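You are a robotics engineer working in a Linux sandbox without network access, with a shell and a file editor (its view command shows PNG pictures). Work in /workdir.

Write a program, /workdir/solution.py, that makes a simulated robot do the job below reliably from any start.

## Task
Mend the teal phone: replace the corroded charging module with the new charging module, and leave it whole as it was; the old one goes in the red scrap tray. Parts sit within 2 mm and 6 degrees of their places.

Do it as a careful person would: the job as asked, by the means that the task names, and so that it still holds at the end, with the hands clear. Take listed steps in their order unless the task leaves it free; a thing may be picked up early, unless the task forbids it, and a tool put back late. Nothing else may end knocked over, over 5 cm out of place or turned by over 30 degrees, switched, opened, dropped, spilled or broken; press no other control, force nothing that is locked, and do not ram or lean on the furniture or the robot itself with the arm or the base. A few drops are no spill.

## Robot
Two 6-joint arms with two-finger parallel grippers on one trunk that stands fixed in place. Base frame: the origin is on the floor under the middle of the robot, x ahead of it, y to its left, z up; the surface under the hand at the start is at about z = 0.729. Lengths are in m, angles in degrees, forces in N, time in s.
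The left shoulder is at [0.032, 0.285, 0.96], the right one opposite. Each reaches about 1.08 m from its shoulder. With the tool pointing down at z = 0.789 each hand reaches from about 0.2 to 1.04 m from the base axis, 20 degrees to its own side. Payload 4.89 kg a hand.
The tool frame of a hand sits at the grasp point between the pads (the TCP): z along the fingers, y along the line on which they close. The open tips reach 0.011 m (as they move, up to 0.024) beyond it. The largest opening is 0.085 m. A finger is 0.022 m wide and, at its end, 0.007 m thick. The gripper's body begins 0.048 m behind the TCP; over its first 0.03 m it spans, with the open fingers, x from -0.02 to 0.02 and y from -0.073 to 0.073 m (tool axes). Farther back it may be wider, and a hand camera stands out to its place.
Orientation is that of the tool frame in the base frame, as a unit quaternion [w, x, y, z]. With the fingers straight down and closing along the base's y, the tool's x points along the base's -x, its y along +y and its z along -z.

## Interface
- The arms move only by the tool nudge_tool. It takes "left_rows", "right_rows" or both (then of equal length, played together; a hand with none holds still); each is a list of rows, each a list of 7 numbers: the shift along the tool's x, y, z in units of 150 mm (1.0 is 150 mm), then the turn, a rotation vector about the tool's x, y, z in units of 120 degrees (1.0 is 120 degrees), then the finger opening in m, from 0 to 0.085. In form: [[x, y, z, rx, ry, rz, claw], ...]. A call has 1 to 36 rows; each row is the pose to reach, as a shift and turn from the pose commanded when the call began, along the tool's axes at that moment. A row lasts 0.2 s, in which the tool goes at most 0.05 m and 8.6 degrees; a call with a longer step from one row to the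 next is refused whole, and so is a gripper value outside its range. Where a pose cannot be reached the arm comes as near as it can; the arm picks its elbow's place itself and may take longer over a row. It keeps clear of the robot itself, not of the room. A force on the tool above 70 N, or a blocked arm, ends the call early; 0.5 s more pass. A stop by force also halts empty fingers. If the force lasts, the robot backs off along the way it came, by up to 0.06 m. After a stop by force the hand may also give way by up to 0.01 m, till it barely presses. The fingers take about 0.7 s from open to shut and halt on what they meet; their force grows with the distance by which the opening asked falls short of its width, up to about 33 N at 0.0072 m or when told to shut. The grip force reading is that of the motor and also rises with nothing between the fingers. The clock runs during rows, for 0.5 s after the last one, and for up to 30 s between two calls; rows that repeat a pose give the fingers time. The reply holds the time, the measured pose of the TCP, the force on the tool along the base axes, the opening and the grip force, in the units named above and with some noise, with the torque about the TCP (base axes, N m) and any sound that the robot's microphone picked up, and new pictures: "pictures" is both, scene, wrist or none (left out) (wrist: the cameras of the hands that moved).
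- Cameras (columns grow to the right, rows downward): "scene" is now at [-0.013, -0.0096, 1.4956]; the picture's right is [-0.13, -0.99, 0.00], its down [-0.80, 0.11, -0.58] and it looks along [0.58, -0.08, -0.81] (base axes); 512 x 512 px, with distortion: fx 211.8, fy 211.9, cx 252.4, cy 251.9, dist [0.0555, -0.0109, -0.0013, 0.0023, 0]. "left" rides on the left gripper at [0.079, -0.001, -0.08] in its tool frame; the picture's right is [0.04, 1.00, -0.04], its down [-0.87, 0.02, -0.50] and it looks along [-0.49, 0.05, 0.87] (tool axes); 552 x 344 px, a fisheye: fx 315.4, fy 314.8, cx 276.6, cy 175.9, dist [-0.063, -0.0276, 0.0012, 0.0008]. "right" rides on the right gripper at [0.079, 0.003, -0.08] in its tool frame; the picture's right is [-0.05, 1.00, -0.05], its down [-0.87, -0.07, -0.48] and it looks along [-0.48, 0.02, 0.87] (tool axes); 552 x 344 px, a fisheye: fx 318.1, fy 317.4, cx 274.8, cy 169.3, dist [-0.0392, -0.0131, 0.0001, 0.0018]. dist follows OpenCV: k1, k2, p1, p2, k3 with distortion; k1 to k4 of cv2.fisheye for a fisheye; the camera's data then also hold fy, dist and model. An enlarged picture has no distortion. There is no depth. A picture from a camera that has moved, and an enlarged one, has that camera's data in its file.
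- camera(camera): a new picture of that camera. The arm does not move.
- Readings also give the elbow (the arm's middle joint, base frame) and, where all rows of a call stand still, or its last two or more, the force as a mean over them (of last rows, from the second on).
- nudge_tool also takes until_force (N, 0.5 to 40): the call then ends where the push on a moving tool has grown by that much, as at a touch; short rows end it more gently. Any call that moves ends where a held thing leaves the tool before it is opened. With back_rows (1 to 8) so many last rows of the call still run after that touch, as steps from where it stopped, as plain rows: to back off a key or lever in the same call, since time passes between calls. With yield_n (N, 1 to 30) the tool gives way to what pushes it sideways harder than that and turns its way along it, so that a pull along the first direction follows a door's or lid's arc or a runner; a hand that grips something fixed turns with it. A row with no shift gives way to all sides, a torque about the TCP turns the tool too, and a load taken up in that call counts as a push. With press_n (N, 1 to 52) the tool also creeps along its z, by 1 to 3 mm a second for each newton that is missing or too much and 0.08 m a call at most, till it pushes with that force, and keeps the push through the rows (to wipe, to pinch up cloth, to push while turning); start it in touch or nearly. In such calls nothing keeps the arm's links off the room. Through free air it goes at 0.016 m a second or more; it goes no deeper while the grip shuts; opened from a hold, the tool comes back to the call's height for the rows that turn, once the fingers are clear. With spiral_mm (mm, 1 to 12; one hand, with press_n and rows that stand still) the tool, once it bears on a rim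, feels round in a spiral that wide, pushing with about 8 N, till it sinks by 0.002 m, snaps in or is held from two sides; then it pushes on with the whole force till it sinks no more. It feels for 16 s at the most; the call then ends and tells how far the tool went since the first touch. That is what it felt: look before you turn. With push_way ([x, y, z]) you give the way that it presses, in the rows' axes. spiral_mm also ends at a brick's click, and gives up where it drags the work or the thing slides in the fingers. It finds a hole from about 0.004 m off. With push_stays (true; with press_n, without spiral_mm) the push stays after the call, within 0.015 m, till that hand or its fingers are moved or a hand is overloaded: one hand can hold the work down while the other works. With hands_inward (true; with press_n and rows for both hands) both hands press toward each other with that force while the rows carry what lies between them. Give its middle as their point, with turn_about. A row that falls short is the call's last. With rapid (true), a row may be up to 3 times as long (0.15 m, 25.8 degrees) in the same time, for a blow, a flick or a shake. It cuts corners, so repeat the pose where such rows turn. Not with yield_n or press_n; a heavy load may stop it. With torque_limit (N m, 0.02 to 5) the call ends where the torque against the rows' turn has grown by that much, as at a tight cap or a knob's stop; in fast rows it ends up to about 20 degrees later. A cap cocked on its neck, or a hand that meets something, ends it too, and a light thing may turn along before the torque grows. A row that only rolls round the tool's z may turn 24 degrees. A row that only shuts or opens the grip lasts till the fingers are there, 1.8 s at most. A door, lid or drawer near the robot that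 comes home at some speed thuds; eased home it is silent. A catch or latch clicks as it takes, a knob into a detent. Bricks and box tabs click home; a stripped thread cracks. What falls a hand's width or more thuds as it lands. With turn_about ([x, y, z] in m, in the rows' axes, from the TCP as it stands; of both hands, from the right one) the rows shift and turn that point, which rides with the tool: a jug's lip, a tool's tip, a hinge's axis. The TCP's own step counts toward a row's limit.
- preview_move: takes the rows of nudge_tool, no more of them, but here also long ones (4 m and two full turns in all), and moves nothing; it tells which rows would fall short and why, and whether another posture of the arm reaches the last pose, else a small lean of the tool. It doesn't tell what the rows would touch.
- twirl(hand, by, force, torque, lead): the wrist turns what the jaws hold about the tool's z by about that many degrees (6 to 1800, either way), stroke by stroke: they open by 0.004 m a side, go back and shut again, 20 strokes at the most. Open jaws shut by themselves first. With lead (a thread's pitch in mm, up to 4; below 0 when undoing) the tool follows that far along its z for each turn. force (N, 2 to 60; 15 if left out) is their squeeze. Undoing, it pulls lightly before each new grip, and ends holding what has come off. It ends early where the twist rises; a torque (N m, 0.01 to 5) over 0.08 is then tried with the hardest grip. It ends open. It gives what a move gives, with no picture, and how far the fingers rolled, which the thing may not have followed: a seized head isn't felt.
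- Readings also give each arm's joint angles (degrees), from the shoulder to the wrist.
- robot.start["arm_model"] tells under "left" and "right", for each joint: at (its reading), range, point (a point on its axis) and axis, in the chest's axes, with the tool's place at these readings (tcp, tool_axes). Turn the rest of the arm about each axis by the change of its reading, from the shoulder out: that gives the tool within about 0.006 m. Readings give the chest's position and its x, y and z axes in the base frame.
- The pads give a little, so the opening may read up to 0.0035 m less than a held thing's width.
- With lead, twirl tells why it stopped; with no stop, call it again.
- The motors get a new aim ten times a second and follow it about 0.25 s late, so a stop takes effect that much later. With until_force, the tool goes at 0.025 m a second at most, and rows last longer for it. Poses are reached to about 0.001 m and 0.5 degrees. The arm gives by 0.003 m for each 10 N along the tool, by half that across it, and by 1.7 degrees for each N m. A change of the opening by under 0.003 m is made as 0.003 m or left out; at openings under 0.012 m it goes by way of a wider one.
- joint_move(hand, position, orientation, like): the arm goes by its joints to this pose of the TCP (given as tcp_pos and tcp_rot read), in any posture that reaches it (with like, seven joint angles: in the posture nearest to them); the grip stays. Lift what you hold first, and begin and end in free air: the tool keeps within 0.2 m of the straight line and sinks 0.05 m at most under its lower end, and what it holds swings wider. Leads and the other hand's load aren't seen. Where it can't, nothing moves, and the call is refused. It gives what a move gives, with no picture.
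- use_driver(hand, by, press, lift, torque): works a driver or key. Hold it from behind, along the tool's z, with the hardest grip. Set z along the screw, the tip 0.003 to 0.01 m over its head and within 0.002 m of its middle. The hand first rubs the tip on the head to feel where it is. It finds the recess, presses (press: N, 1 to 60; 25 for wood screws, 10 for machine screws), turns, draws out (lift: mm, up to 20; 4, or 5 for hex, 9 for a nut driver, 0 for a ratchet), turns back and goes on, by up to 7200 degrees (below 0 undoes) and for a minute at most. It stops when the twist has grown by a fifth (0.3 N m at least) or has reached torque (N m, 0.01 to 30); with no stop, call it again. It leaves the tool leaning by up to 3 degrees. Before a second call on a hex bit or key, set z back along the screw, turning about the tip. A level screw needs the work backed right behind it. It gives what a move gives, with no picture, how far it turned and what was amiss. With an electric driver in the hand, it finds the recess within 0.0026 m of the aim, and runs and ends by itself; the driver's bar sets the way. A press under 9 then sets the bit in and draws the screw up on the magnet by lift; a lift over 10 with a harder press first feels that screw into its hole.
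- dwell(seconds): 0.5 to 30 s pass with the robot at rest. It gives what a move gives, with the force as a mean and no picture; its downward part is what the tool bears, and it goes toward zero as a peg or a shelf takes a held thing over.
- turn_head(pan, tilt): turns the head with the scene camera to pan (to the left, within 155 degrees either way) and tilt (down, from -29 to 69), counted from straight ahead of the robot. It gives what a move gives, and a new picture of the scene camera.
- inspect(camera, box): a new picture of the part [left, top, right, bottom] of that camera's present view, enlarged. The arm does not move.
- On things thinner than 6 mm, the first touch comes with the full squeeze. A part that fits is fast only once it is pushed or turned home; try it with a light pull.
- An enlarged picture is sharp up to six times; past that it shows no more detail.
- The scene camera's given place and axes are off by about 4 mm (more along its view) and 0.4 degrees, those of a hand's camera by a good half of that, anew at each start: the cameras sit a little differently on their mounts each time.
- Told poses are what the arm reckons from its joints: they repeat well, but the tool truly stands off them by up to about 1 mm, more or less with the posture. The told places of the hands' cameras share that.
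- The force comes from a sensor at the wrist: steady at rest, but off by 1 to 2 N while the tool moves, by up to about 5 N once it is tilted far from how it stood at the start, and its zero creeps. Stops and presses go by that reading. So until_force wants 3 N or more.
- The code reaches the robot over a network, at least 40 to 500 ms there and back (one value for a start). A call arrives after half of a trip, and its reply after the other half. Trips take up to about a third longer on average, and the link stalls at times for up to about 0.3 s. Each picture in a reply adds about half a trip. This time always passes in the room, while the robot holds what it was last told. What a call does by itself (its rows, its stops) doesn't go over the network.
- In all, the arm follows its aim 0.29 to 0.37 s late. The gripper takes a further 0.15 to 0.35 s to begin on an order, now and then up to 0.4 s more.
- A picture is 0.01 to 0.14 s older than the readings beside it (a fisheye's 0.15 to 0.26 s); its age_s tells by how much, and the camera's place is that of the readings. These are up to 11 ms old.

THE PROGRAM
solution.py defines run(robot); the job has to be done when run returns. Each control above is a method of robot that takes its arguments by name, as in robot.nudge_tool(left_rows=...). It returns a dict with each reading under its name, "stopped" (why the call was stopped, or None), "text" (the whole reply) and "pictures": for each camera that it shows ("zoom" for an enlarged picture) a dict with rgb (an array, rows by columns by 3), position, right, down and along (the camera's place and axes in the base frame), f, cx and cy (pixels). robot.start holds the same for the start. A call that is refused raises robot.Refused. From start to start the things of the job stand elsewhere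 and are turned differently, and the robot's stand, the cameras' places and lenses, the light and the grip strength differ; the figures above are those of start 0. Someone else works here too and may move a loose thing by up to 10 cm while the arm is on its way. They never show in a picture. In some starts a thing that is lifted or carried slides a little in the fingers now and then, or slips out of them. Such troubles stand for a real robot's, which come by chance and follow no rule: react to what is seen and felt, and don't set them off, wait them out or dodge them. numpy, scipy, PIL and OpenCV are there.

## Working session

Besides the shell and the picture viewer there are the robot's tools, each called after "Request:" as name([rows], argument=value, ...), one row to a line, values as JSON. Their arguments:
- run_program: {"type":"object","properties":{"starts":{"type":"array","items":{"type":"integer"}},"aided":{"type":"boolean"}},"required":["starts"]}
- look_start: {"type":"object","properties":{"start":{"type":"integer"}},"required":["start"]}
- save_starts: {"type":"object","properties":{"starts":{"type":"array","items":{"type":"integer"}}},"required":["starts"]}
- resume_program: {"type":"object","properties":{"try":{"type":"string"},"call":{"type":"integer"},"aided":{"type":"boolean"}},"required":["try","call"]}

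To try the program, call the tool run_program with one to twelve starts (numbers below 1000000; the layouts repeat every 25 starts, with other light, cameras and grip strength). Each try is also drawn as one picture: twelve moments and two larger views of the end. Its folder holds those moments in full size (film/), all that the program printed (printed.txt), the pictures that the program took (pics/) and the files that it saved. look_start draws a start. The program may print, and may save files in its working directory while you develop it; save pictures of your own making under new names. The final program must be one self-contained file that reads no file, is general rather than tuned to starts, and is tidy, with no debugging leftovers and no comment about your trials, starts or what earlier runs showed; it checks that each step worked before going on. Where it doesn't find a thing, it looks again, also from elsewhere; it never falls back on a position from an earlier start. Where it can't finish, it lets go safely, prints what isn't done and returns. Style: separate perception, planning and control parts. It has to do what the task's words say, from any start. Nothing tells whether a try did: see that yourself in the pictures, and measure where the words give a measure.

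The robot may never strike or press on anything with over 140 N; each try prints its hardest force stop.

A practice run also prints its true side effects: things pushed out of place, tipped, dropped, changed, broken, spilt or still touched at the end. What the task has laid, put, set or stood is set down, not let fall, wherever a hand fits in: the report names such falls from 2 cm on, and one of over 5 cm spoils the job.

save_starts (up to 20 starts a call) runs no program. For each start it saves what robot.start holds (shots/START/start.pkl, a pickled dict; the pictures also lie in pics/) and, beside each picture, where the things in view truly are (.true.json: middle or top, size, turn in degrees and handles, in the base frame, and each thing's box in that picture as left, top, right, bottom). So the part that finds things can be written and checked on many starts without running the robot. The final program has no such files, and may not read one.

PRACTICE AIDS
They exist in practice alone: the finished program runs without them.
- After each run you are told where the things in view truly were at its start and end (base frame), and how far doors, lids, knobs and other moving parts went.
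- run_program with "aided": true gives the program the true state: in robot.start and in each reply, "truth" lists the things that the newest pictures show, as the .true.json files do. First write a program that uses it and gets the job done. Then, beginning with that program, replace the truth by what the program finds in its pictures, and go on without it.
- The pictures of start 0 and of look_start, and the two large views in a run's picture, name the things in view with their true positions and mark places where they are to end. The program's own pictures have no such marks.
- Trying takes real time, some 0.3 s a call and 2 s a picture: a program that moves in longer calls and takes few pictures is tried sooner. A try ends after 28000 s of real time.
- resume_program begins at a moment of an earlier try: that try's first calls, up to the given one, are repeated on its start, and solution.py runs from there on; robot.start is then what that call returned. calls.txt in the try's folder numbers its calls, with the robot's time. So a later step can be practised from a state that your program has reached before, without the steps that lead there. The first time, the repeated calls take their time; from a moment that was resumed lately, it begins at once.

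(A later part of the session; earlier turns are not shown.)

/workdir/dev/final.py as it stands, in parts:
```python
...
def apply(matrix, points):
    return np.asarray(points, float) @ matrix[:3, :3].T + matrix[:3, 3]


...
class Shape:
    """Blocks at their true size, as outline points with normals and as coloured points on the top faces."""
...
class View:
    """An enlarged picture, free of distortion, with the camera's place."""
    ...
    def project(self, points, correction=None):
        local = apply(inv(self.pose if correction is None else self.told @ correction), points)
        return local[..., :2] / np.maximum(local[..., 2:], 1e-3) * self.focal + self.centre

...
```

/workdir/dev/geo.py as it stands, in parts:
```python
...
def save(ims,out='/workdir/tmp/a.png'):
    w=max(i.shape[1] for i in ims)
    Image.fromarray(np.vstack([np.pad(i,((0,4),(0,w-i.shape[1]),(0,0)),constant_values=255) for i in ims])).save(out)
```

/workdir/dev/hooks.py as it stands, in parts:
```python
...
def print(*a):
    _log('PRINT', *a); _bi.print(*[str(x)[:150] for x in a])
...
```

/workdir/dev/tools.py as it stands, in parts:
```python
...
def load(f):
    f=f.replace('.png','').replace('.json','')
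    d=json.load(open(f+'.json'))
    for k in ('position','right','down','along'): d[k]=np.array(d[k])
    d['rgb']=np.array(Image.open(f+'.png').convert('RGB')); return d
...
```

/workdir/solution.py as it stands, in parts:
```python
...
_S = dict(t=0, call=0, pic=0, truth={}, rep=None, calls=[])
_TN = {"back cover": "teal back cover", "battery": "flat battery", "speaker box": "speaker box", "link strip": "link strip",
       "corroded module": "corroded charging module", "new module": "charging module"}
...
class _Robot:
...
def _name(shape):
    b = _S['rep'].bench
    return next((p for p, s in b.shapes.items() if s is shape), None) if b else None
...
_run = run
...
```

```bash
cd /workdir && cat src/5_job.py; cat dev/hooks.py
```

```text
# ======================================================================================================
# The job
# ======================================================================================================

WORK_AREA = np.array([0.62, -0.03, 0.757])      # middle of the bench's reach, at about the holder's height
ATTEMPTS = 6
FOUND = 0.5                 # score at which a close look counts
SQUEEZE = 5.0 * MM          # how far the opening asked falls short of a held part's width
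HARD_SQUEEZE = 8.0 * MM


class Repair:
    def __init__(self, robot):
        self.robot = robot
        self.hand, self.idle_hand = Hand(robot, "right"), Hand(robot, "left")
        self.wrist = Camera(robot, "right", robot.start["pictures"]["right"], self.hand)
        self.scene = Camera(robot, "scene", robot.start["pictures"]["scene"])
        self.bench = self.free_mat = self.held = self.grip = None

    # ---- getting to know the bench

    def stand_back(self):
        """Raise the working hand out of the head camera's way."""
        self.hand.travel(pose((0.58, -0.30, 1.06)), max(self.hand.aim[2, 3], 0.86))

    def face(self, point):
        x, y, z = point - self.scene.mount[:3, 3]
        reply = self.robot.turn_head(pan=float(np.degrees(np.arctan2(y, x))),
                                     tilt=float(min(np.degrees(np.arctan2(-z, np.hypot(x, y))), 65)))
        balance = self.scene.balance
        self.scene = Camera(self.robot, "scene", reply["pictures"]["scene"])
        self.scene.balance = balance

    def find_phone(self):
        shapes = [Shape(CLOSED_PHONE, scale) for scale in (0.96, 1.01)]
        for aside in (0.0, 0.25, -0.25):
            centre = WORK_AREA + (0, aside, 0)
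            self.face(centre)
            view = self.scene.look(square(centre, 0.27))
            sighting = max((search(view, shape, centre, 0.22) for shape in shapes), key=lambda s: s.score)
            if sighting.score > 0.2:
                balance_white(view, sighting.pose)
                return sighting.pose
        raise Unfinished("the phone is not to be seen")

    def measure_phone(self, phone):
        """Look at the holder's screws from several sides, which also shows how the hand camera truly sits."""
        marks, scale = [], 1.0
        for index in range(len(survey_poses(phone))):
            self.hand.travel(survey_poses(phone)[index], phone[2, 3] + 0.06, opening=0.012)
            view = self.wrist.look(apply(phone, SCREWS * (1.3, 2.4, 0) * MM))
            if index == 0:
                options = [search(view, Shape(CLOSED_PHONE), view.slide(phone[:3, 3], phone[2, 3] + lift), 0.03,
                                  yaw_of(phone) + np.arange(-8, 9)) for lift in np.arange(-0.024, 0.025, 0.006)]
                phone = max(options, key=lambda s: s.score).pose
                balance_white(view, phone)
            for screw in SCREWS:
                near = apply(phone, screw * scale * MM)
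                pixel = find_screw(view, near, 0.012) if view.shows(near[None])[0] else None
                if pixel is not None:
                    marks.append((view, screw, pixel))
            if len(marks) >= 3:
                phone, scale, self.wrist.correction, miss = survey_holder(marks, phone)
        if len(marks) < 9 or miss > 0.3:
            raise Setback("the holder's screws were not seen clearly")
        return phone, scale

    def touch_off(self, phone, scale):
        """Touch the cover to tie the camera's heights to the fingertips."""
        top = phone @ pose((0, 0, COVER.seat[1] * scale * MM + finger_reach(0.02)))
        self.hand.travel(raised(top, 5 * MM), top[2, 3] + 0.015, opening=0.02)
        if not self.hand.feel(raised(top, -7 * MM)):
            raise Setback("the cover was not felt where it was seen")
        error = self.hand.pose[2, 3] - top[2, 3]
        self.hand.move(raised(top, 0.015))
        self.wrist.correction = shifted(self.wrist.correction, self.wrist.mount[2, :3] * error)
        return raised(phone, error)

    def survey(self):
        self.idle_hand.travel(pose((0.42, 0.46, 1.08)), 1.0, pace=0.045)
        self.stand_back()
        phone, scale = self.measure_phone(self.find_phone())
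        self.bench = Bench(self.touch_off(phone, scale), scale)

    def look_over_bench(self):
        """Find the bare mat and the scrap tray with the head camera."""
        self.stand_back()
        centre = at_height(shifted(self.bench.phone, (-0.1, -0.08, 0)), self.bench.level(MAT_LEVEL))[:3, 3]
        view = self.scene.look(square(centre, 0.33))
        self.free_mat = find_free_mat(view, centre, 0.36)
        tray = find_tray(view, np.r_[centre[:2], self.bench.level(BOARD_LEVEL + TRAY_HEIGHT / 2)], 0.42)
        self.bench.tray = tray.pose if tray.score > 0.5 else None

    # ---- finding parts

    def scan_for(self, part):
        """Likely places of a part anywhere round the phone, best first, as the head camera sees them."""
        self.stand_back()
        shape, sightings = self.bench.shapes[part], []
        for x, y in ((-0.03, -0.11), (-0.03, 0.11), (-0.25, -0.11), (-0.25, 0.11), (-0.03, -0.33), (-0.25, -0.33),
                     (0.1, -0.2), (0.1, 0.02), (-0.14, 0.3)):
            centre = np.r_[self.bench.phone[:2, 3] + (x, y), self.bench.level(BOARD_LEVEL + 8) + shape.height]
            sighting = search(self.scene.look(square(centre, 0.125 + shape.radius / 2)), shape, centre, 0.125)
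            if sighting.score > 0.45:
                yield sighting.pose
                self.stand_back()
            else:
                sightings.append(sighting)
        for sighting in sorted(sightings, key=lambda s: -s.score)[:3]:
            yield sighting.pose

    def look_at(self, part, place, height, margin):
        shape, hover = self.bench.shapes[part], self.bench.hover(part, place, height)
        if abs(self.hand.wrist_turn(hover)) > Hand.WRIST_RANGE:
            hover = hover @ pose(yaw=180)
        opening = MAX_OPENING if margin > 0.02 else self.bench.width(part) + 0.012
        self.hand.travel(hover, self.bench.travel_level, opening)
        return self.wrist.look(apply(place, shape.points * (1 + margin / shape.radius)) if margin < 0.02
                               else square(place[:3, 3], shape.radius / 2 + margin))

    def confirm(self, part, place):
        """The exact pose of a part that lies about level at about this place, or None."""
        view = self.look_at(part, place, 0.025, 0.008)
        sighting = fit([view], self.bench.shapes[part], place, (3, 3, 1.5, 1.0, 1.0, 4))
        return sighting.pose if sighting.score > FOUND + 0.1 else None

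    def seek(self, part, near):
        """The pose of a part that lies in any way within a few centimetres of a place, or None."""
        shape = self.bench.shapes[part]
        near = pose(near[:3, 3], yaw_of(self.bench.phone))
        wide = self.look_at(part, near, 0.085, 0.065)
        options = [search(wide, shape, wide.slide(near[:3, 3], z), 0.055) for z in self.bench.resting_levels(part)]
        rough = max((fit([wide], shape, option.pose, (4, 4, 8, 8, 8, 5)) for option in options), key=lambda s: s.score)
        if rough.score < FOUND / 2:
            return None
        close = self.look_at(part, rough.pose, 0.03, 0.012)
        sighting = fit([wide, close], shape, rough.pose, (4, 4, 4, 6, 6, 4))
        return sighting.pose if sighting.score > FOUND else None

    def locate(self, part):
        """Find a part: where it was left, else near there, else anywhere on the bench."""
        last, found = self.bench.places.get(part), None
        if last is not None:
            found = self.confirm(part, last)
            if found is None:
                found = self.seek(part, last)
        if found is None:
            sought = (self.seek(part, near) for near in self.scan_for(part))
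            found = next((place for place in sought if place is not None), None)
        if found is None:
            raise Setback(f"the {part.name} is not to be seen")
        self.bench.places[part] = found
        return found

    # ---- handling parts

    def pick(self, part, place, squeeze=SQUEEZE):
        """Take a part by its sides and draw it straight up, out of its snap fit if it has one."""
        bench, hand = self.bench, self.hand
        width, seated = bench.width(part), bench.lies_in_seat(part, place)
        if tilt_of(place) < 3:
            place = levelled(place)
        grasp = bench.grasp(part, place)
        if abs(hand.wrist_turn(grasp)) > Hand.WRIST_RANGE:
            grasp = grasp @ pose(yaw=180)
        # A module's pocket leaves only its top edge free, so the fingers are set close, on the pocket's ribs.
        play = 2.4 * MM if seated and part in (OLD_MODULE, NEW_MODULE) else 7 * MM
        hand.travel(grasp @ pose((0, 0, (part.depth + 3) * MM)), bench.travel_level, width + play, pace=0.015)
        hand.feel(grasp, pace=1.5 * MM)
        hand.set_fingers(width - squeeze)
        if not hand.holds(width):
            raise Setback(f"the fingers did not close on the {part.name}")
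        self.held, self.grip = part, inv(hand.pose) @ place
        level = hand.pose[2, 3]
        hand.move(raised(hand.aim, 0.016 if seated else 0.008), pace=2.5 * MM)
        if not hand.holds(width) or hand.pose[2, 3] < level + 0.004:
            raise Setback(f"the {part.name} did not come up")

    def check_grip(self):
        """See how the held part now sits between the fingers."""
        part, hand = self.held, self.hand
        shape, place = self.bench.shapes[part], hand.pose @ self.grip
        if not hand.holds(self.bench.width(part)):
            raise Setback(f"the {part.name} has left the fingers")
        view = self.wrist.look(apply(place, shape.points * (1 + 0.01 / shape.radius)))
        sighting = fit([view], shape, place, (3, 0.5, 1.5, 0.5, 2, 0.7))
        if sighting.score < FOUND:
            raise Setback(f"the {part.name} has shifted in the fingers")
        self.grip = inv(hand.pose) @ sighting.pose

    def carry(self, target):
        """Bring the held part over a place."""
        goal = at_height(target, self.bench.carry_level(self.held)) @ inv(self.grip)
        self.hand.travel(goal, goal[2, 3], pace=0.022)
        self.check_grip()

    def lower(self, target):
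        """Lower the held part onto a place till it rests there."""
        goal = target @ inv(self.grip)
        self.hand.move(at_height(goal, self.hand.aim[2, 3]), raised(goal, 6 * MM), pace=0.012)
        if not self.hand.feel(raised(goal, -6 * MM)):
            raise Setback(f"the {self.held.name} found no rest")

    def release(self):
        part, hand = self.held, self.hand
        self.bench.places[part] = hand.pose @ self.grip
        self.held = None
        hand.set_fingers(self.bench.width(part) + 6 * MM)
        hand.move(at_height(hand.aim, max(self.bench.travel_level, hand.aim[2, 3] + 0.012)), pace=0.012, settle=0)

    def park(self, yaw=None):
        spot = self.bench.parking(self.held, *self.free_mat, self.hand.shoulder)
        spot = spot if yaw is None else pose(spot[:3, 3], yaw)
        self.carry(spot)
        self.lower(spot)
        self.release()

    def let_go(self):
        """After a setback: set down what is still held, or note where it was lost, and lift the hand clear."""
        hand = self.hand
        if self.held and hand.width > hand.opening + 1.5 * MM:
            hand.move(hand.pose)
            hand.feel(at_height(hand.aim, self.bench.level(MAT_LEVEL)), pace=2 * MM)
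        if self.held:
            self.release()
        else:
            hand.set_fingers(hand.width + 6 * MM)
            hand.move(raised(hand.aim, 0.02))

    def press_home(self, part):
        """Press a part that lies in its seat till it snaps, and feel that it has gone down."""
        bench, hand = self.bench, self.hand
        opening = part.press_opening * bench.unit
        home = bench.seat(part) @ pose((0, 0, finger_reach(opening)), part.press_yaw)
        hand.travel(raised(home, 6 * MM), bench.travel_level, opening)
        hand.sounds = ""
        hand.feel(raised(home, -4 * MM))
        if "snap" not in hand.sounds:
            hand.press(most=50 if hand.pose[2, 3] > home[2, 3] + 0.5 * MM else 20)
        snapped = "snap" in hand.sounds
        hand.move(raised(home, 3 * MM))
        hand.feel(raised(home, -4 * MM))
        proud = hand.tip_level - bench.seat(part)[2, 3]
        hand.move(at_height(home, bench.travel_level), settle=0)
        if abs(proud) > (1.0 if snapped else 0.6) * MM:
            raise Setback(f"the {part.name} did not snap home")
        bench.places[part] = bench.seat(part)

    # ---- the steps

    def take_out(self, part, again):
        self.pick(part, self.locate(part), HARD_SQUEEZE if again else SQUEEZE)
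        self.park()

    def scrap(self, part, again):
        bench = self.bench
        place = self.locate(part)
        if bench.lies_in_seat(part, place, proud=PROUD / 2):
            # Once pulled free the module rests higher, which gives the fingers a safer hold.
            self.pick(part, place, HARD_SQUEEZE if again else SQUEEZE)
            self.hand.move(raised(place, PROUD * MM) @ inv(self.grip), pace=2.5 * MM)
            self.release()
            place = self.locate(part)
        self.pick(part, place, HARD_SQUEEZE if again else SQUEEZE)
        for _ in range(3):
            self.carry(bench.scrap_place())
            expected = bench.tray
            tray = find_tray(self.wrist.look(square(expected[:3, 3], 0.09)), expected[:3, 3], 0.16)
            if tray.score < 0.25:
                bench.tray = None
                break
            bench.tray = tray.pose
            if apart(tray.pose, expected) < 0.012:
                break
        self.lower(bench.scrap_place())
        self.release()
        if apart(self.locate(part), bench.tray) > 0.025:
            raise Setback("the corroded module is not in the tray")

    def put_in(self, part, again):
        bench = self.bench
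        self.pick(part, self.locate(part))
        if abs(yaw_of(self.grip)) > 90:
            self.park(yaw=90)
            self.pick(part, self.locate(part))
        self.carry(bench.seat(part))
        self.lower(raised(bench.seat(part), PROUD * MM))
        self.release()
        if not bench.lies_in_seat(part, self.locate(part)):
            raise Setback(f"the {part.name} did not go into its seat")
        self.press_home(part)

    def persist(self, step, *arguments):
        """Do a step, starting it afresh after each setback."""
        for attempt in range(ATTEMPTS):
            try:
                return step(*arguments, attempt > 0) if arguments else step()
            except Setback as setback:
                trouble = setback
                print(f"Trying again: {trouble}")
                self.let_go()
        raise Unfinished(trouble)

    def steps(self):
        return [("find the phone", self.survey), ("find the bare mat and the tray", self.look_over_bench),
                *[(f"take out the {part.name}", self.take_out, part) for part in STACK[::-1]],
                ("put the corroded module in the scrap tray", self.scrap, OLD_MODULE),
                *[(f"fit the {part.name}", self.put_in, part) for part in (NEW_MODULE, *STACK)]]


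def run(robot):
    repair = Repair(robot)
    remaining = repair.steps()
    try:
        while remaining:
            repair.persist(*remaining[0][1:])
            remaining.pop(0)
        print("The phone is mended and the corroded module lies in the scrap tray.")
    except (Unfinished, Setback, robot.Refused) as trouble:
        print(f"Stopped: {trouble}. Not done: {'; '.join(step[0] for step in remaining)}.")
    repair.stand_back()


# ---------------- development hooks
import pickle as _pk, time as _tm, traceback as _tb, builtins as _bi
np.set_printoptions(precision=2, suppress=True, linewidth=220)
_S = dict(t=0, call=0, pic=0, truth={}, rep=None, calls=[])
_TN = {"back cover": "teal back cover", "battery": "flat battery", "speaker box": "speaker box", "link strip": "link strip",
       "corroded module": "corroded charging module", "new module": "charging module"}
def _log(*a):
    with open('log.txt', 'a') as f: _bi.print('%3d %5.1f' % (_S['call'], _S['t']), *a, file=f)
def print(*a):
    _log('PRINT', *a); _bi.print(*[str(x)[:150] for x in a])
def _ps(T):
    e = Rotation.from_matrix(T[:3, :3]).as_euler('ZYX', degrees=True)
    return '(%.1f %.1f %.1f | %.1f %.1f %.1f)' % (*(T[:3, 3] * 1000), *e)
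class _Robot:
    def __init__(s, r):
        s._r = r; s.start = r.start; s.Refused = r.Refused
    def __getattr__(s, n):
        def f(**k):
            r = getattr(s._r, n)(**k); _S['call'] += 1; _S['t'] = r.get('time', _S['t'])
            for t in r.get('truth', []): _S['truth'][t['name']] = (t, _S['call'])
            if n == 'inspect': _S['pic'] += 1
            c = dict(r); c['pictures'] = {a: {x: (y if x != 'rgb' else y.shape) for x, y in b.items()} for a, b in r.get('pictures', {}).items()}
            _S['calls'].append((n, k, c))
            return r
        return f
def _wrap(owner, name, after=None, before=None):
    g = globals(); old = getattr(owner, name) if owner else g[name]
    def new(*a, **k):
        if before: before(*a, **k)
        r = old(*a, **k)
        if after: after(r, *a, **k)
        return r
    setattr(owner, name, new) if owner else g.__setitem__(name, new)
def _rel(T):
    b = _S['rep'].bench
    return _ps(inv(b.phone) @ T) if b else _ps(T)
def _play_after(r, h, poses, **o):
    tip = h.pose @ pose((0, 0, -finger_reach(h.width)))
    snd = [l for l in _S['calls'][-1][2]['text'].splitlines() if l.startswith(('heard', 'stops so'))]
    _log('    mv', 'F' if o else ' ', 'tip', _rel(tip), 'err', (h.aim[:3, 3] - h.pose[:3, 3]) * 1000, 'w %.1f/%.1f g %.0f' % (h.width * 1000, h.opening * 1000, _S['calls'][-1][2][h.side + '_grasp_force']), 'f', h.force, *snd, (r or '')[28:70])
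_wrap(Hand, '_play', _play_after)
_wrap(Camera, 'look', lambda v, *a: setattr(v, 'id', _S['pic']))
def _name(shape):
    b = _S['rep'].bench
    return next((p for p, s in b.shapes.items() if s is shape), None) if b else None
def _fit_after(r, views, shape, guess, *a, **k):
    p = _name(shape); b = _S['rep'].bench; tr = ''
    if p and _TN[p.name] in _S['truth']:
        t, c = _S['truth'][_TN[p.name]]
        mid = apply(r.pose, [(shape.points[:, 0].max() + shape.points[:, 0].min()) / 2, 0, -shape.height / 2])
        tr = 'vs truth%s %s yaw %.1f tilt %d' % ('' if c == _S['call'] else '(old)', (mid - t['centre']) * 1000, wrap(yaw_of(r.pose) - t['yaw'] - 90), t['tilt'])
    _log('  fit', p.name if p else '', [v.id for v in views], 'score %.2f' % r.score, 'seat', _ps(inv(b.seat(p)) @ r.pose) if p else '', 'chg', _ps(inv(guess) @ r.pose), tr)
_wrap(None, 'fit', _fit_after)
_wrap(None, 'search', lambda r, v, sh, *a, **k: _log('  search', getattr(_name(sh), 'name', ''), v.id, 'score %.2f' % r.score, _ps(r.pose)))
_wrap(None, 'find_tray', lambda r, v, *a: _log('  tray', v.id, 'score %.2f' % r.score, _ps(r.pose), [_S['truth'].get('red scrap tray', [{}])[0].get(k) for k in ('centre', 'yaw')]))
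_wrap(None, 'survey_holder', lambda r, m, g: _log('  survey', len(m), _ps(r[0]), 'scale %.4f' % r[1], 'cam', _ps(r[2]), 'miss %.3f' % r[3]))
_wrap(None, 'balance_white', lambda r, v, p: _log('  balance', v.camera.name, v.camera.balance, 'light %.0f' % v.light))
_wrap(Repair, '__init__', lambda r, s, rb: _S.__setitem__('rep', s))
_wrap(Repair, 'touch_off', lambda r, s, p, sc: _log('  touch_off %.2f' % ((r[2, 3] - p[2, 3]) * 1000), _S['truth'].get('phone body', [None])[0]))
for _n in ('take_out', 'scrap', 'put_in', 'pick', 'carry', 'lower', 'press_home', 'seek', 'let_go'):
    _wrap(Repair, _n, None, lambda s, *a, _n=_n, **k: _log(('== ' if _n in ('take_out', 'scrap', 'put_in') else ' -') + _n, *[x.name for x in a if isinstance(x, Part)]))
_run = run
def run(robot):
    t0 = _tm.time()
    try:
        _run(_Robot(robot))
    except Exception:
        _log(_tb.format_exc()); _bi.print(_tb.format_exc()[-400:])
    st = dict(robot.start); st['pictures'] = {a: {x: (y if x != 'rgb' else y.shape) for x, y in b.items()} for a, b in st['pictures'].items()}
    _pk.dump((st, _S['calls']), open('calls.pkl', 'wb'))
    _log('real %.0f s cpu %.0f s pics %d' % (_tm.time() - t0, _tm.process_time(), _S['pic']))
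```

```bash
cd /workdir && grep -v '  mv ' runs/012_start0/log.txt | cut -c1-200 | head -90; ls runs/012_start0 runs/012_start0/pics | head -80
```

```text
  4   6.0   search  1 score 0.42 (613.1 39.4 757.0 | -20.0 0.0 0.0)
  4   6.0   search  1 score 0.48 (609.1 43.0 757.0 | -15.0 0.0 0.0)
  4   6.0   balance scene [1.   0.97 1.03] light 162
  6  12.1   search  2 score 0.16 (624.4 29.5 733.0 | -17.0 0.0 0.0)
  6  12.1   search  2 score 0.20 (622.4 33.8 739.0 | -18.0 0.0 0.0)
  6  12.1   search  2 score 0.25 (616.7 34.4 745.0 | -17.0 0.0 0.0)
  6  12.1   search  2 score 0.24 (611.1 38.7 751.0 | -18.0 0.0 0.0)
  6  12.1   search  2 score 0.25 (609.1 39.4 757.0 | -18.0 0.0 0.0)
  6  12.1   search  2 score 0.22 (614.2 36.4 763.0 | -17.0 0.0 0.0)
  6  12.1   search  2 score 0.19 (612.2 40.7 769.0 | -18.0 0.0 0.0)
  6  12.1   search  2 score 0.19 (606.5 41.4 775.0 | -16.0 0.0 0.0)
  6  12.1   search  2 score 0.17 (600.9 42.0 781.0 | -17.0 0.0 0.0)
  6  12.1   balance right [0.96 0.96 1.09] light 158
  8  15.9   survey 4 (611.6 38.9 755.9 | -17.6 0.0 0.0) scale 0.9984 cam (0.0 -0.0 -0.0 | -0.0 -0.0 0.1) miss 0.012
 10  19.1   survey 6 (610.2 38.9 755.1 | -17.5 0.0 0.0) scale 1.0019 cam (0.9 -1.0 -0.5 | -0.0 0.0 0.1) miss 0.012
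 12  22.4   survey 10 (610.4 38.8 754.8 | -17.5 0.0 0.0) scale 1.0052 cam (1.2 -1.4 -0.8 | -0.1 -0.1 -0.0) miss 0.020
 14  25.8   survey 12 (610.4 38.8 755.1 | -17.6 0.0 0.0) scale 1.0027 cam (1.6 -0.8 -0.5 | -0.0 -0.2 0.1) miss 0.036
 17  31.6   touch_off 1.83 {'name': 'phone body', 'centre': [0.61, 0.039, 0.76], 'size': [0.063, 0.138, 0.014], 'yaw': -108.0, 'tilt': 0, 'foot_top_z': [0.753, 0.767]}
 19  35.9   tray 7 score 0.97 (642.4 -201.2 745.9 | -30.0 0.0 0.0) [[0.636, -0.201, 0.747], 148.0]
 19  35.9 == take_out back cover
 21  42.2   fit back cover [8] score 0.91 seat (0.0 -0.1 -0.5 | 0.0 0.2 0.2) chg (0.0 -0.1 -0.5 | 0.0 0.2 0.2) vs truth [ 0.37 -0.23 -0.74] yaw 0.4 tilt 0
 21  42.2  -pick back cover
 25  51.0  -carry
 27  54.3   fit back cover [9] score 0.81 seat (-198.6 -71.3 15.0 | -0.1 0.5 0.1) chg (-0.0 0.0 -0.2 | -0.1 0.5 0.0) vs truth [ 0.46 -0.07 -0.23] yaw 0.4 tilt 0
 27  54.3  -lower
 31  61.9 == take_out battery
 33  65.8   fit battery [10] score 0.84 seat (0.1 -0.1 -0.1 | -0.0 -0.3 0.1) chg (0.1 -0.1 -0.1 | -0.0 -0.3 0.1) vs truth [ 0.86 -0.16 -0.53] yaw 0.4 tilt 0
 33  65.8  -pick battery
 37  74.1  -carry
 39  77.7   fit battery [11] score 0.81 seat (-126.8 -196.0 12.3 | -0.0 -0.5 0.1) chg (0.1 0.7 -0.4 | -0.0 -0.5 -0.0) vs truth [ 0.72  0.47 -1.14] yaw 0.4 tilt 0
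 39  77.7  -lower
 43  85.5 == take_out speaker box
 45  89.4   fit speaker box [12] score 0.88 seat (0.1 -0.1 -0.9 | 0.4 1.2 -0.0) chg (0.1 -0.1 -0.9 | 0.4 1.2 -0.0) vs truth [-0.09 -0.3  -0.92] yaw 0.8 tilt 0
 45  89.4  -pick speaker box
 49  97.8  -carry
 51 100.7   fit speaker box [13] score 0.84 seat (-157.5 76.2 14.3 | -0.2 2.2 0.5) chg (0.5 0.1 0.2 | -0.1 2.1 0.2) vs truth [ 0.64  0.19 -0.66] yaw 0.2 tilt 0
 51 100.7  -lower
 55 108.7 == take_out link strip
 57 113.0   fit link strip [14] score 0.89 seat (-0.4 0.3 0.0 | -0.1 -0.1 -0.3) chg (-0.4 0.3 0.0 | -0.1 -0.1 -0.3) vs truth [0.5  0.36 0.14] yaw 0.3 tilt 0
 57 113.0  -pick link strip
 61 121.1  -carry
 63 125.4   fit link strip [15] score 0.97 seat (-230.9 -214.0 14.6 | 0.1 1.2 -0.1) chg (0.2 0.1 0.5 | 0.1 1.2 -0.1) vs truth [ 0.96 -0.18 -1.26] yaw 0.5 tilt 1
 63 125.4  -lower
 67 133.1 == scrap corroded module
 69 137.4   fit corroded module [16] score 0.64 seat (-1.6 0.2 2.5 | -0.0 -0.2 -0.0) chg (-1.6 0.2 2.5 | -0.0 -0.2 -0.0) vs truth [-1.28  1.16  2.21] yaw 0.4 tilt 0
 69 137.4  -pick corroded module
 72 143.5 PRINT Trying again: the fingers did not close on the corroded module
 72 143.5  -let_go
 74 146.1 == scrap corroded module
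 76 148.6   fit corroded module [17] score 0.63 seat (-4.5 0.6 6.9 | -0.1 1.2 -0.1) chg (-2.9 0.4 4.4 | -0.1 1.4 -0.1) vs truth [-3.98  2.38  6.5 ] yaw 0.3 tilt 0
 76 148.6  -pick corroded module
 79 154.2 PRINT Trying again: the fingers did not close on the corroded module
 79 154.2  -let_go
 81 157.2 == scrap corroded module
 83 160.1   fit corroded module [18] score 0.79 seat (-5.7 0.6 9.0 | 0.2 2.3 -0.0) chg (-1.3 0.0 2.0 | 0.3 1.1 0.1) vs truth [-5.17  2.83  8.48] yaw 0.6 tilt 0
 83 160.1  -pick corroded module
 86 165.7 PRINT Trying again: the fingers did not close on the corroded module
 86 165.7  -let_go
 88 168.3 == scrap corroded module
 90 170.8   fit corroded module [19] score 0.80 seat (-5.8 0.5 9.3 | 0.2 2.7 0.1) chg (-0.1 -0.1 0.3 | -0.0 0.4 0.1) vs truth [-5.24  2.77  8.75] yaw 0.6 tilt 0
 90 170.8  -pick corroded module
 93 176.5 PRINT Trying again: the fingers did not close on the corroded module
 93 176.5  -let_go
 95 179.3 == scrap corroded module
 97 181.8   fit corroded module [20] score 0.80 seat (-5.8 0.5 9.4 | 0.3 2.8 0.2) chg (-0.1 -0.0 0.1 | 0.1 0.1 0.1) vs truth [-5.31  2.77  8.88] yaw 0.7 tilt 0
 97 181.8  -pick corroded module
100 187.4 PRINT Trying again: the fingers did not close on the corroded module
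100 187.4  -let_go
102 190.2 == scrap corroded module
104 192.8   fit corroded module [21] score 0.82 seat (-5.8 0.6 9.3 | 0.3 2.9 0.3) chg (0.0 0.0 -0.1 | 0.0 0.0 0.1) vs truth [-5.28  2.81  8.79] yaw 0.7 tilt 0
104 192.8  -pick corroded module
107 198.4 PRINT Trying again: the fingers did not close on the corroded module
107 198.4  -let_go
109 201.0 PRINT Stopped: the fingers did not close on the corroded module. Not done: put the corroded module in the scrap tray; fit the new module; fit the link strip; fit the speaker box; fit the bat
110 205.3 real 171 s cpu 3 s pics 21
runs/012_start0:
calls.pkl
calls.txt
film
film.png
log.txt
pics
printed.txt
solution.py

runs/012_start0/pics:
000_left.json
000_left.png
000_right.json
000_right.png
000_scene.json
000_scene.png
003_scene.json
003_scene.png
004_zoom.json
004_zoom.png
007_zoom.json
007_zoom.png
009_zoom.json
009_zoom.png
012_zoom.json
012_zoom.png
014_zoom.json
014_zoom.png
017_zoom.json
017_zoom.png
023_zoom.json
023_zoom.png
026_zoom.json
026_zoom.png
034_zoom.json
034_zoom.png
042_zoom.json
042_zoom.png
050_zoom.json
050_zoom.png
058_zoom.json
058_zoom.png
066_zoom.json
066_zoom.png
074_zoom.json
074_zoom.png
081_zoom.json
081_zoom.png
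089_zoom.json
089_zoom.png
097_zoom.json
097_zoom.png
105_zoom.json
105_zoom.png
113_zoom.json
113_zoom.png
121_zoom.json
121_zoom.png
129_zoom.json
129_zoom.png
```

```bash
cd /workdir && python3 -c "
from PIL import Image
im=Image.open('runs/012_start0/pics/089_zoom.png'); print(im.size)"; cat runs/012_start0/pics/089_zoom.json; cat dev/tools.py; cat mont.py; nproc; free -g
```

```text
(552, 552)
{"position": [0.4865, 0.0817, 0.8866], "right": [0.3513, 0.9345, 0.0568], "down": [0.8081, -0.3333, 0.4856], "along": [0.4728, -0.1247, -0.8723], "f": 1351.8, "cx": 347.0, "cy": 179.5, "age_s": 0.179}import json, numpy as np, cv2, glob
from PIL import Image
np.set_printoptions(precision=4,suppress=True,linewidth=200)
def load(f):
    f=f.replace('.png','').replace('.json','')
    d=json.load(open(f+'.json'))
    for k in ('position','right','down','along'): d[k]=np.array(d[k])
    d['rgb']=np.array(Image.open(f+'.png').convert('RGB')); return d
def ray(p,u,v): 
    d=p['along']+p['right']*(u-p['cx'])/p['f']+p['down']*(v-p['cy'])/p['f']; return d/np.linalg.norm(d)
def onz(p,u,v,z):
    d=ray(p,u,v); return p['position']+d*(z-p['position'][2])/d[2]
import sys, numpy as np
from PIL import Image, ImageDraw
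def mont(files, out, cols=2, scale=1.0):
    ims=[Image.open(f).convert('RGB') for f in files]
    if scale!=1: ims=[i.resize((int(i.width*scale),int(i.height*scale)),Image.LANCZOS) for i in ims]
    w=max(i.width for i in ims); h=max(i.height for i in ims)
    rows=(len(ims)+cols-1)//cols
    M=Image.new('RGB',(w*cols,h*rows))
    for k,(i,f) in enumerate(zip(ims,files)):
        d=ImageDraw.Draw(i); d.text((3,3),'/'.join(f.split('/')[-3:]),fill=(255,255,0),stroke_width=1,stroke_fill=(0,0,0))
        M.paste(i,((k%cols)*w,(k//cols)*h))
    M.save(out)
if __name__=='__main__':
    mont(sys.argv[4:],sys.argv[1],int(sys.argv[2]),float(sys.argv[3]))
2
               total        used        free      shared  buff/cache   available
Mem:               3           0           3           0           0           3
Swap:              0           0           0
```

View /workdir/runs/012_start0/pics/089_zoom.png

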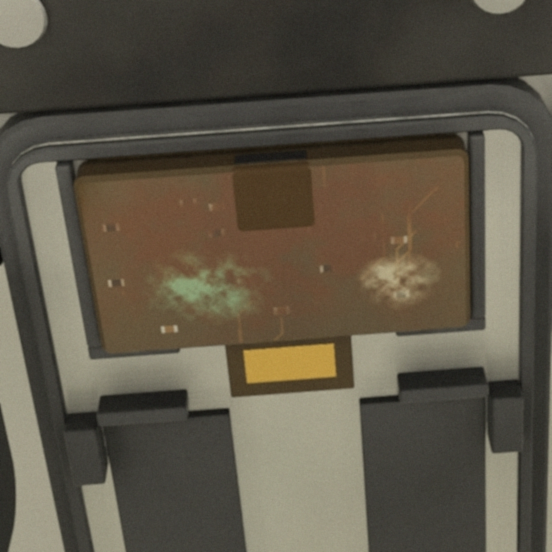

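```bash
cd /workdir && cat > dev/replay.py <<'EOF'
"""Offline replay of a recorded run: cases(run) -> list of fit/search inputs usable with the current source."""
import pickle, glob, sys, os, importlib.util, numpy as np, cv2, tempfile
from PIL import Image
np.set_printoptions(precision=2, suppress=True, linewidth=220)
def module(path, name='m'):
    spec = importlib.util.spec_from_file_location(name, path); m = importlib.util.module_from_spec(spec); sys.modules[name] = m; spec.loader.exec_module(m); return m
class End(BaseException): pass
class Fake:
    class Refused(Exception): pass
    def __init__(s, run):
        st, s.calls = pickle.load(open(run + '/calls.pkl', 'rb')); s.i = 0
        s.zooms = sorted(glob.glob(run + '/pics/*_zoom.png'), key=lambda f: int(os.path.basename(f).split('_')[0])); s.z = 0
        s.start = s.fill(st)
    def fill(s, r):
        r = dict(r); r['pictures'] = {k: dict(v) for k, v in r['pictures'].items()}
        for k, p in r['pictures'].items():
            if k == 'zoom':
                p['file'] = s.zooms[s.z]; p['rgb'] = np.array(Image.open(s.zooms[s.z]).convert('RGB')); s.z += 1
            else: p['rgb'] = np.zeros(p['rgb'], np.uint8)
        return r
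    def __getattr__(s, n):
        def f(**k):
            if s.i >= len(s.calls): raise End()
            m, _, r = s.calls[s.i]; s.i += 1
            assert m == n, (m, n, s.i)
            if isinstance(r, str): raise s.Refused(r)
            return s.fill(r)
        return f
def cases(run):
    run = os.path.abspath(run); cache = run + '/cases.pkl'
    if os.path.exists(cache): return pickle.load(open(cache, 'rb'))
    m = module(run + '/solution.py', 'old'); out = []
    init = m.View.__init__
    def vinit(v, picture, camera, *a, **k):
        init(v, picture, camera, *a, **k); v.pic = {k: x for k, x in picture.items() if k != 'rgb'}
        v.handstate = (camera.hand.pose, camera.hand.width) if camera.hand else None
    m.View.__init__ = vinit
    vd = lambda v: dict(pic=v.pic, hand=v.handstate, correction=v.camera.correction.copy(), balance=v.camera.balance.copy(), id=v.id, cam=v.camera.name)
    def rec(name):
        old = getattr(m, name)
        def new(views, *a, **k):
            r = old(views, *a, **k); b = m._S['rep'].bench
            p = m._name(a[0]) if isinstance(a[0], m.Shape) else None
            t = m._S['truth'].get(m._TN[p.name]) if p else None
            fr = sys._getframe(1); callers = []
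            while fr is not None: callers.append(fr.f_code.co_name); fr = fr.f_back
            out.append(dict(kind=name, run=os.path.basename(run), call=m._S['call'], views=[vd(v) for v in (views if isinstance(views, list) else [views])], part=p.name if p else None,
                            args=[x for x in a if not isinstance(x, m.Shape)], kw=k, scale=b.scale if b else None, phone=b.phone if b else None, callers=[c for c in callers if c not in ('new', '<genexpr>', '<listcomp>')][:4],
                            truth=t[0] if t else None, fresh=bool(t) and t[1] == m._S['call'], alltruth={k: v[0] for k, v in m._S['truth'].items()},
                            pose=getattr(r, 'pose', None), score=getattr(r, 'score', None)))
            return r
        setattr(m, name, new)
    for n in ('fit', 'search', 'find_tray', 'find_screw', 'find_free_mat'):
        if hasattr(m, n): rec(n)
    cwd = os.getcwd(); os.chdir(tempfile.mkdtemp()); so = sys.stdout; sys.stdout = open(os.devnull, 'w')
    try: m._run(m._Robot(Fake(run)))
    except End: pass
    finally: os.chdir(cwd); sys.stdout = so
    pickle.dump(out, open(cache, 'wb')); return out
class O: pass
def view(m, d):
    cam = O(); cam.correction, cam.balance, cam.hand, cam.name = d['correction'], d['balance'], None, d['cam']
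    if d['hand']: cam.hand = O(); cam.hand.pose, cam.hand.width = d['hand']
    v = m.View(dict(d['pic'], rgb=np.array(Image.open(d['pic']['file']).convert('RGB'))), cam); v.id = d['id']; v.file = d['pic']['file']; return v
def part(m, name): return next(p for p in (*m.STACK, m.OLD_MODULE, m.NEW_MODULE) if p.name == name)
def ps(T):
    from scipy.spatial.transform import Rotation
    return '(%5.1f %5.1f %5.1f |%5.1f %4.1f %4.1f)' % (*(T[:3, 3] * 1000), *Rotation.from_matrix(T[:3, :3]).as_euler('ZYX', degrees=True))
def draw(m, v, shape, poses, k=1):
    im = np.array(Image.open(v.file).convert('RGB')); im = cv2.resize(im, None, fx=k, fy=k)
    for T, c in zip(poses, ((0, 255, 0), (255, 0, 255), (0, 255, 255))):
        for p in v.project(m.apply(T, shape.points)): cv2.circle(im, tuple(int(x) for x in ((p + .5) * k - .5) * 16), 24, c, -1, cv2.LINE_AA, 4)
    return im
EOF
cat > /tmp/t1.py <<'EOF'
import sys; sys.path.insert(0,'/workdir/dev')
from replay import *
m=module('/workdir/dev/final.py')
cs=[c for c in cases('runs/012_start0') if c['kind']=='fit' and c['part']=='corroded module']
c=cs[0]; v=view(m,c['views'][0]); sh=m.Shape(part(m,c['part']).blocks,c['scale'])
Image.fromarray(draw(m,v,sh,[c['args'][0],c['pose']],2)).save('/tmp/o.png')
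EOF
python3 /tmp/t1.py
```

```text
(no output)
```

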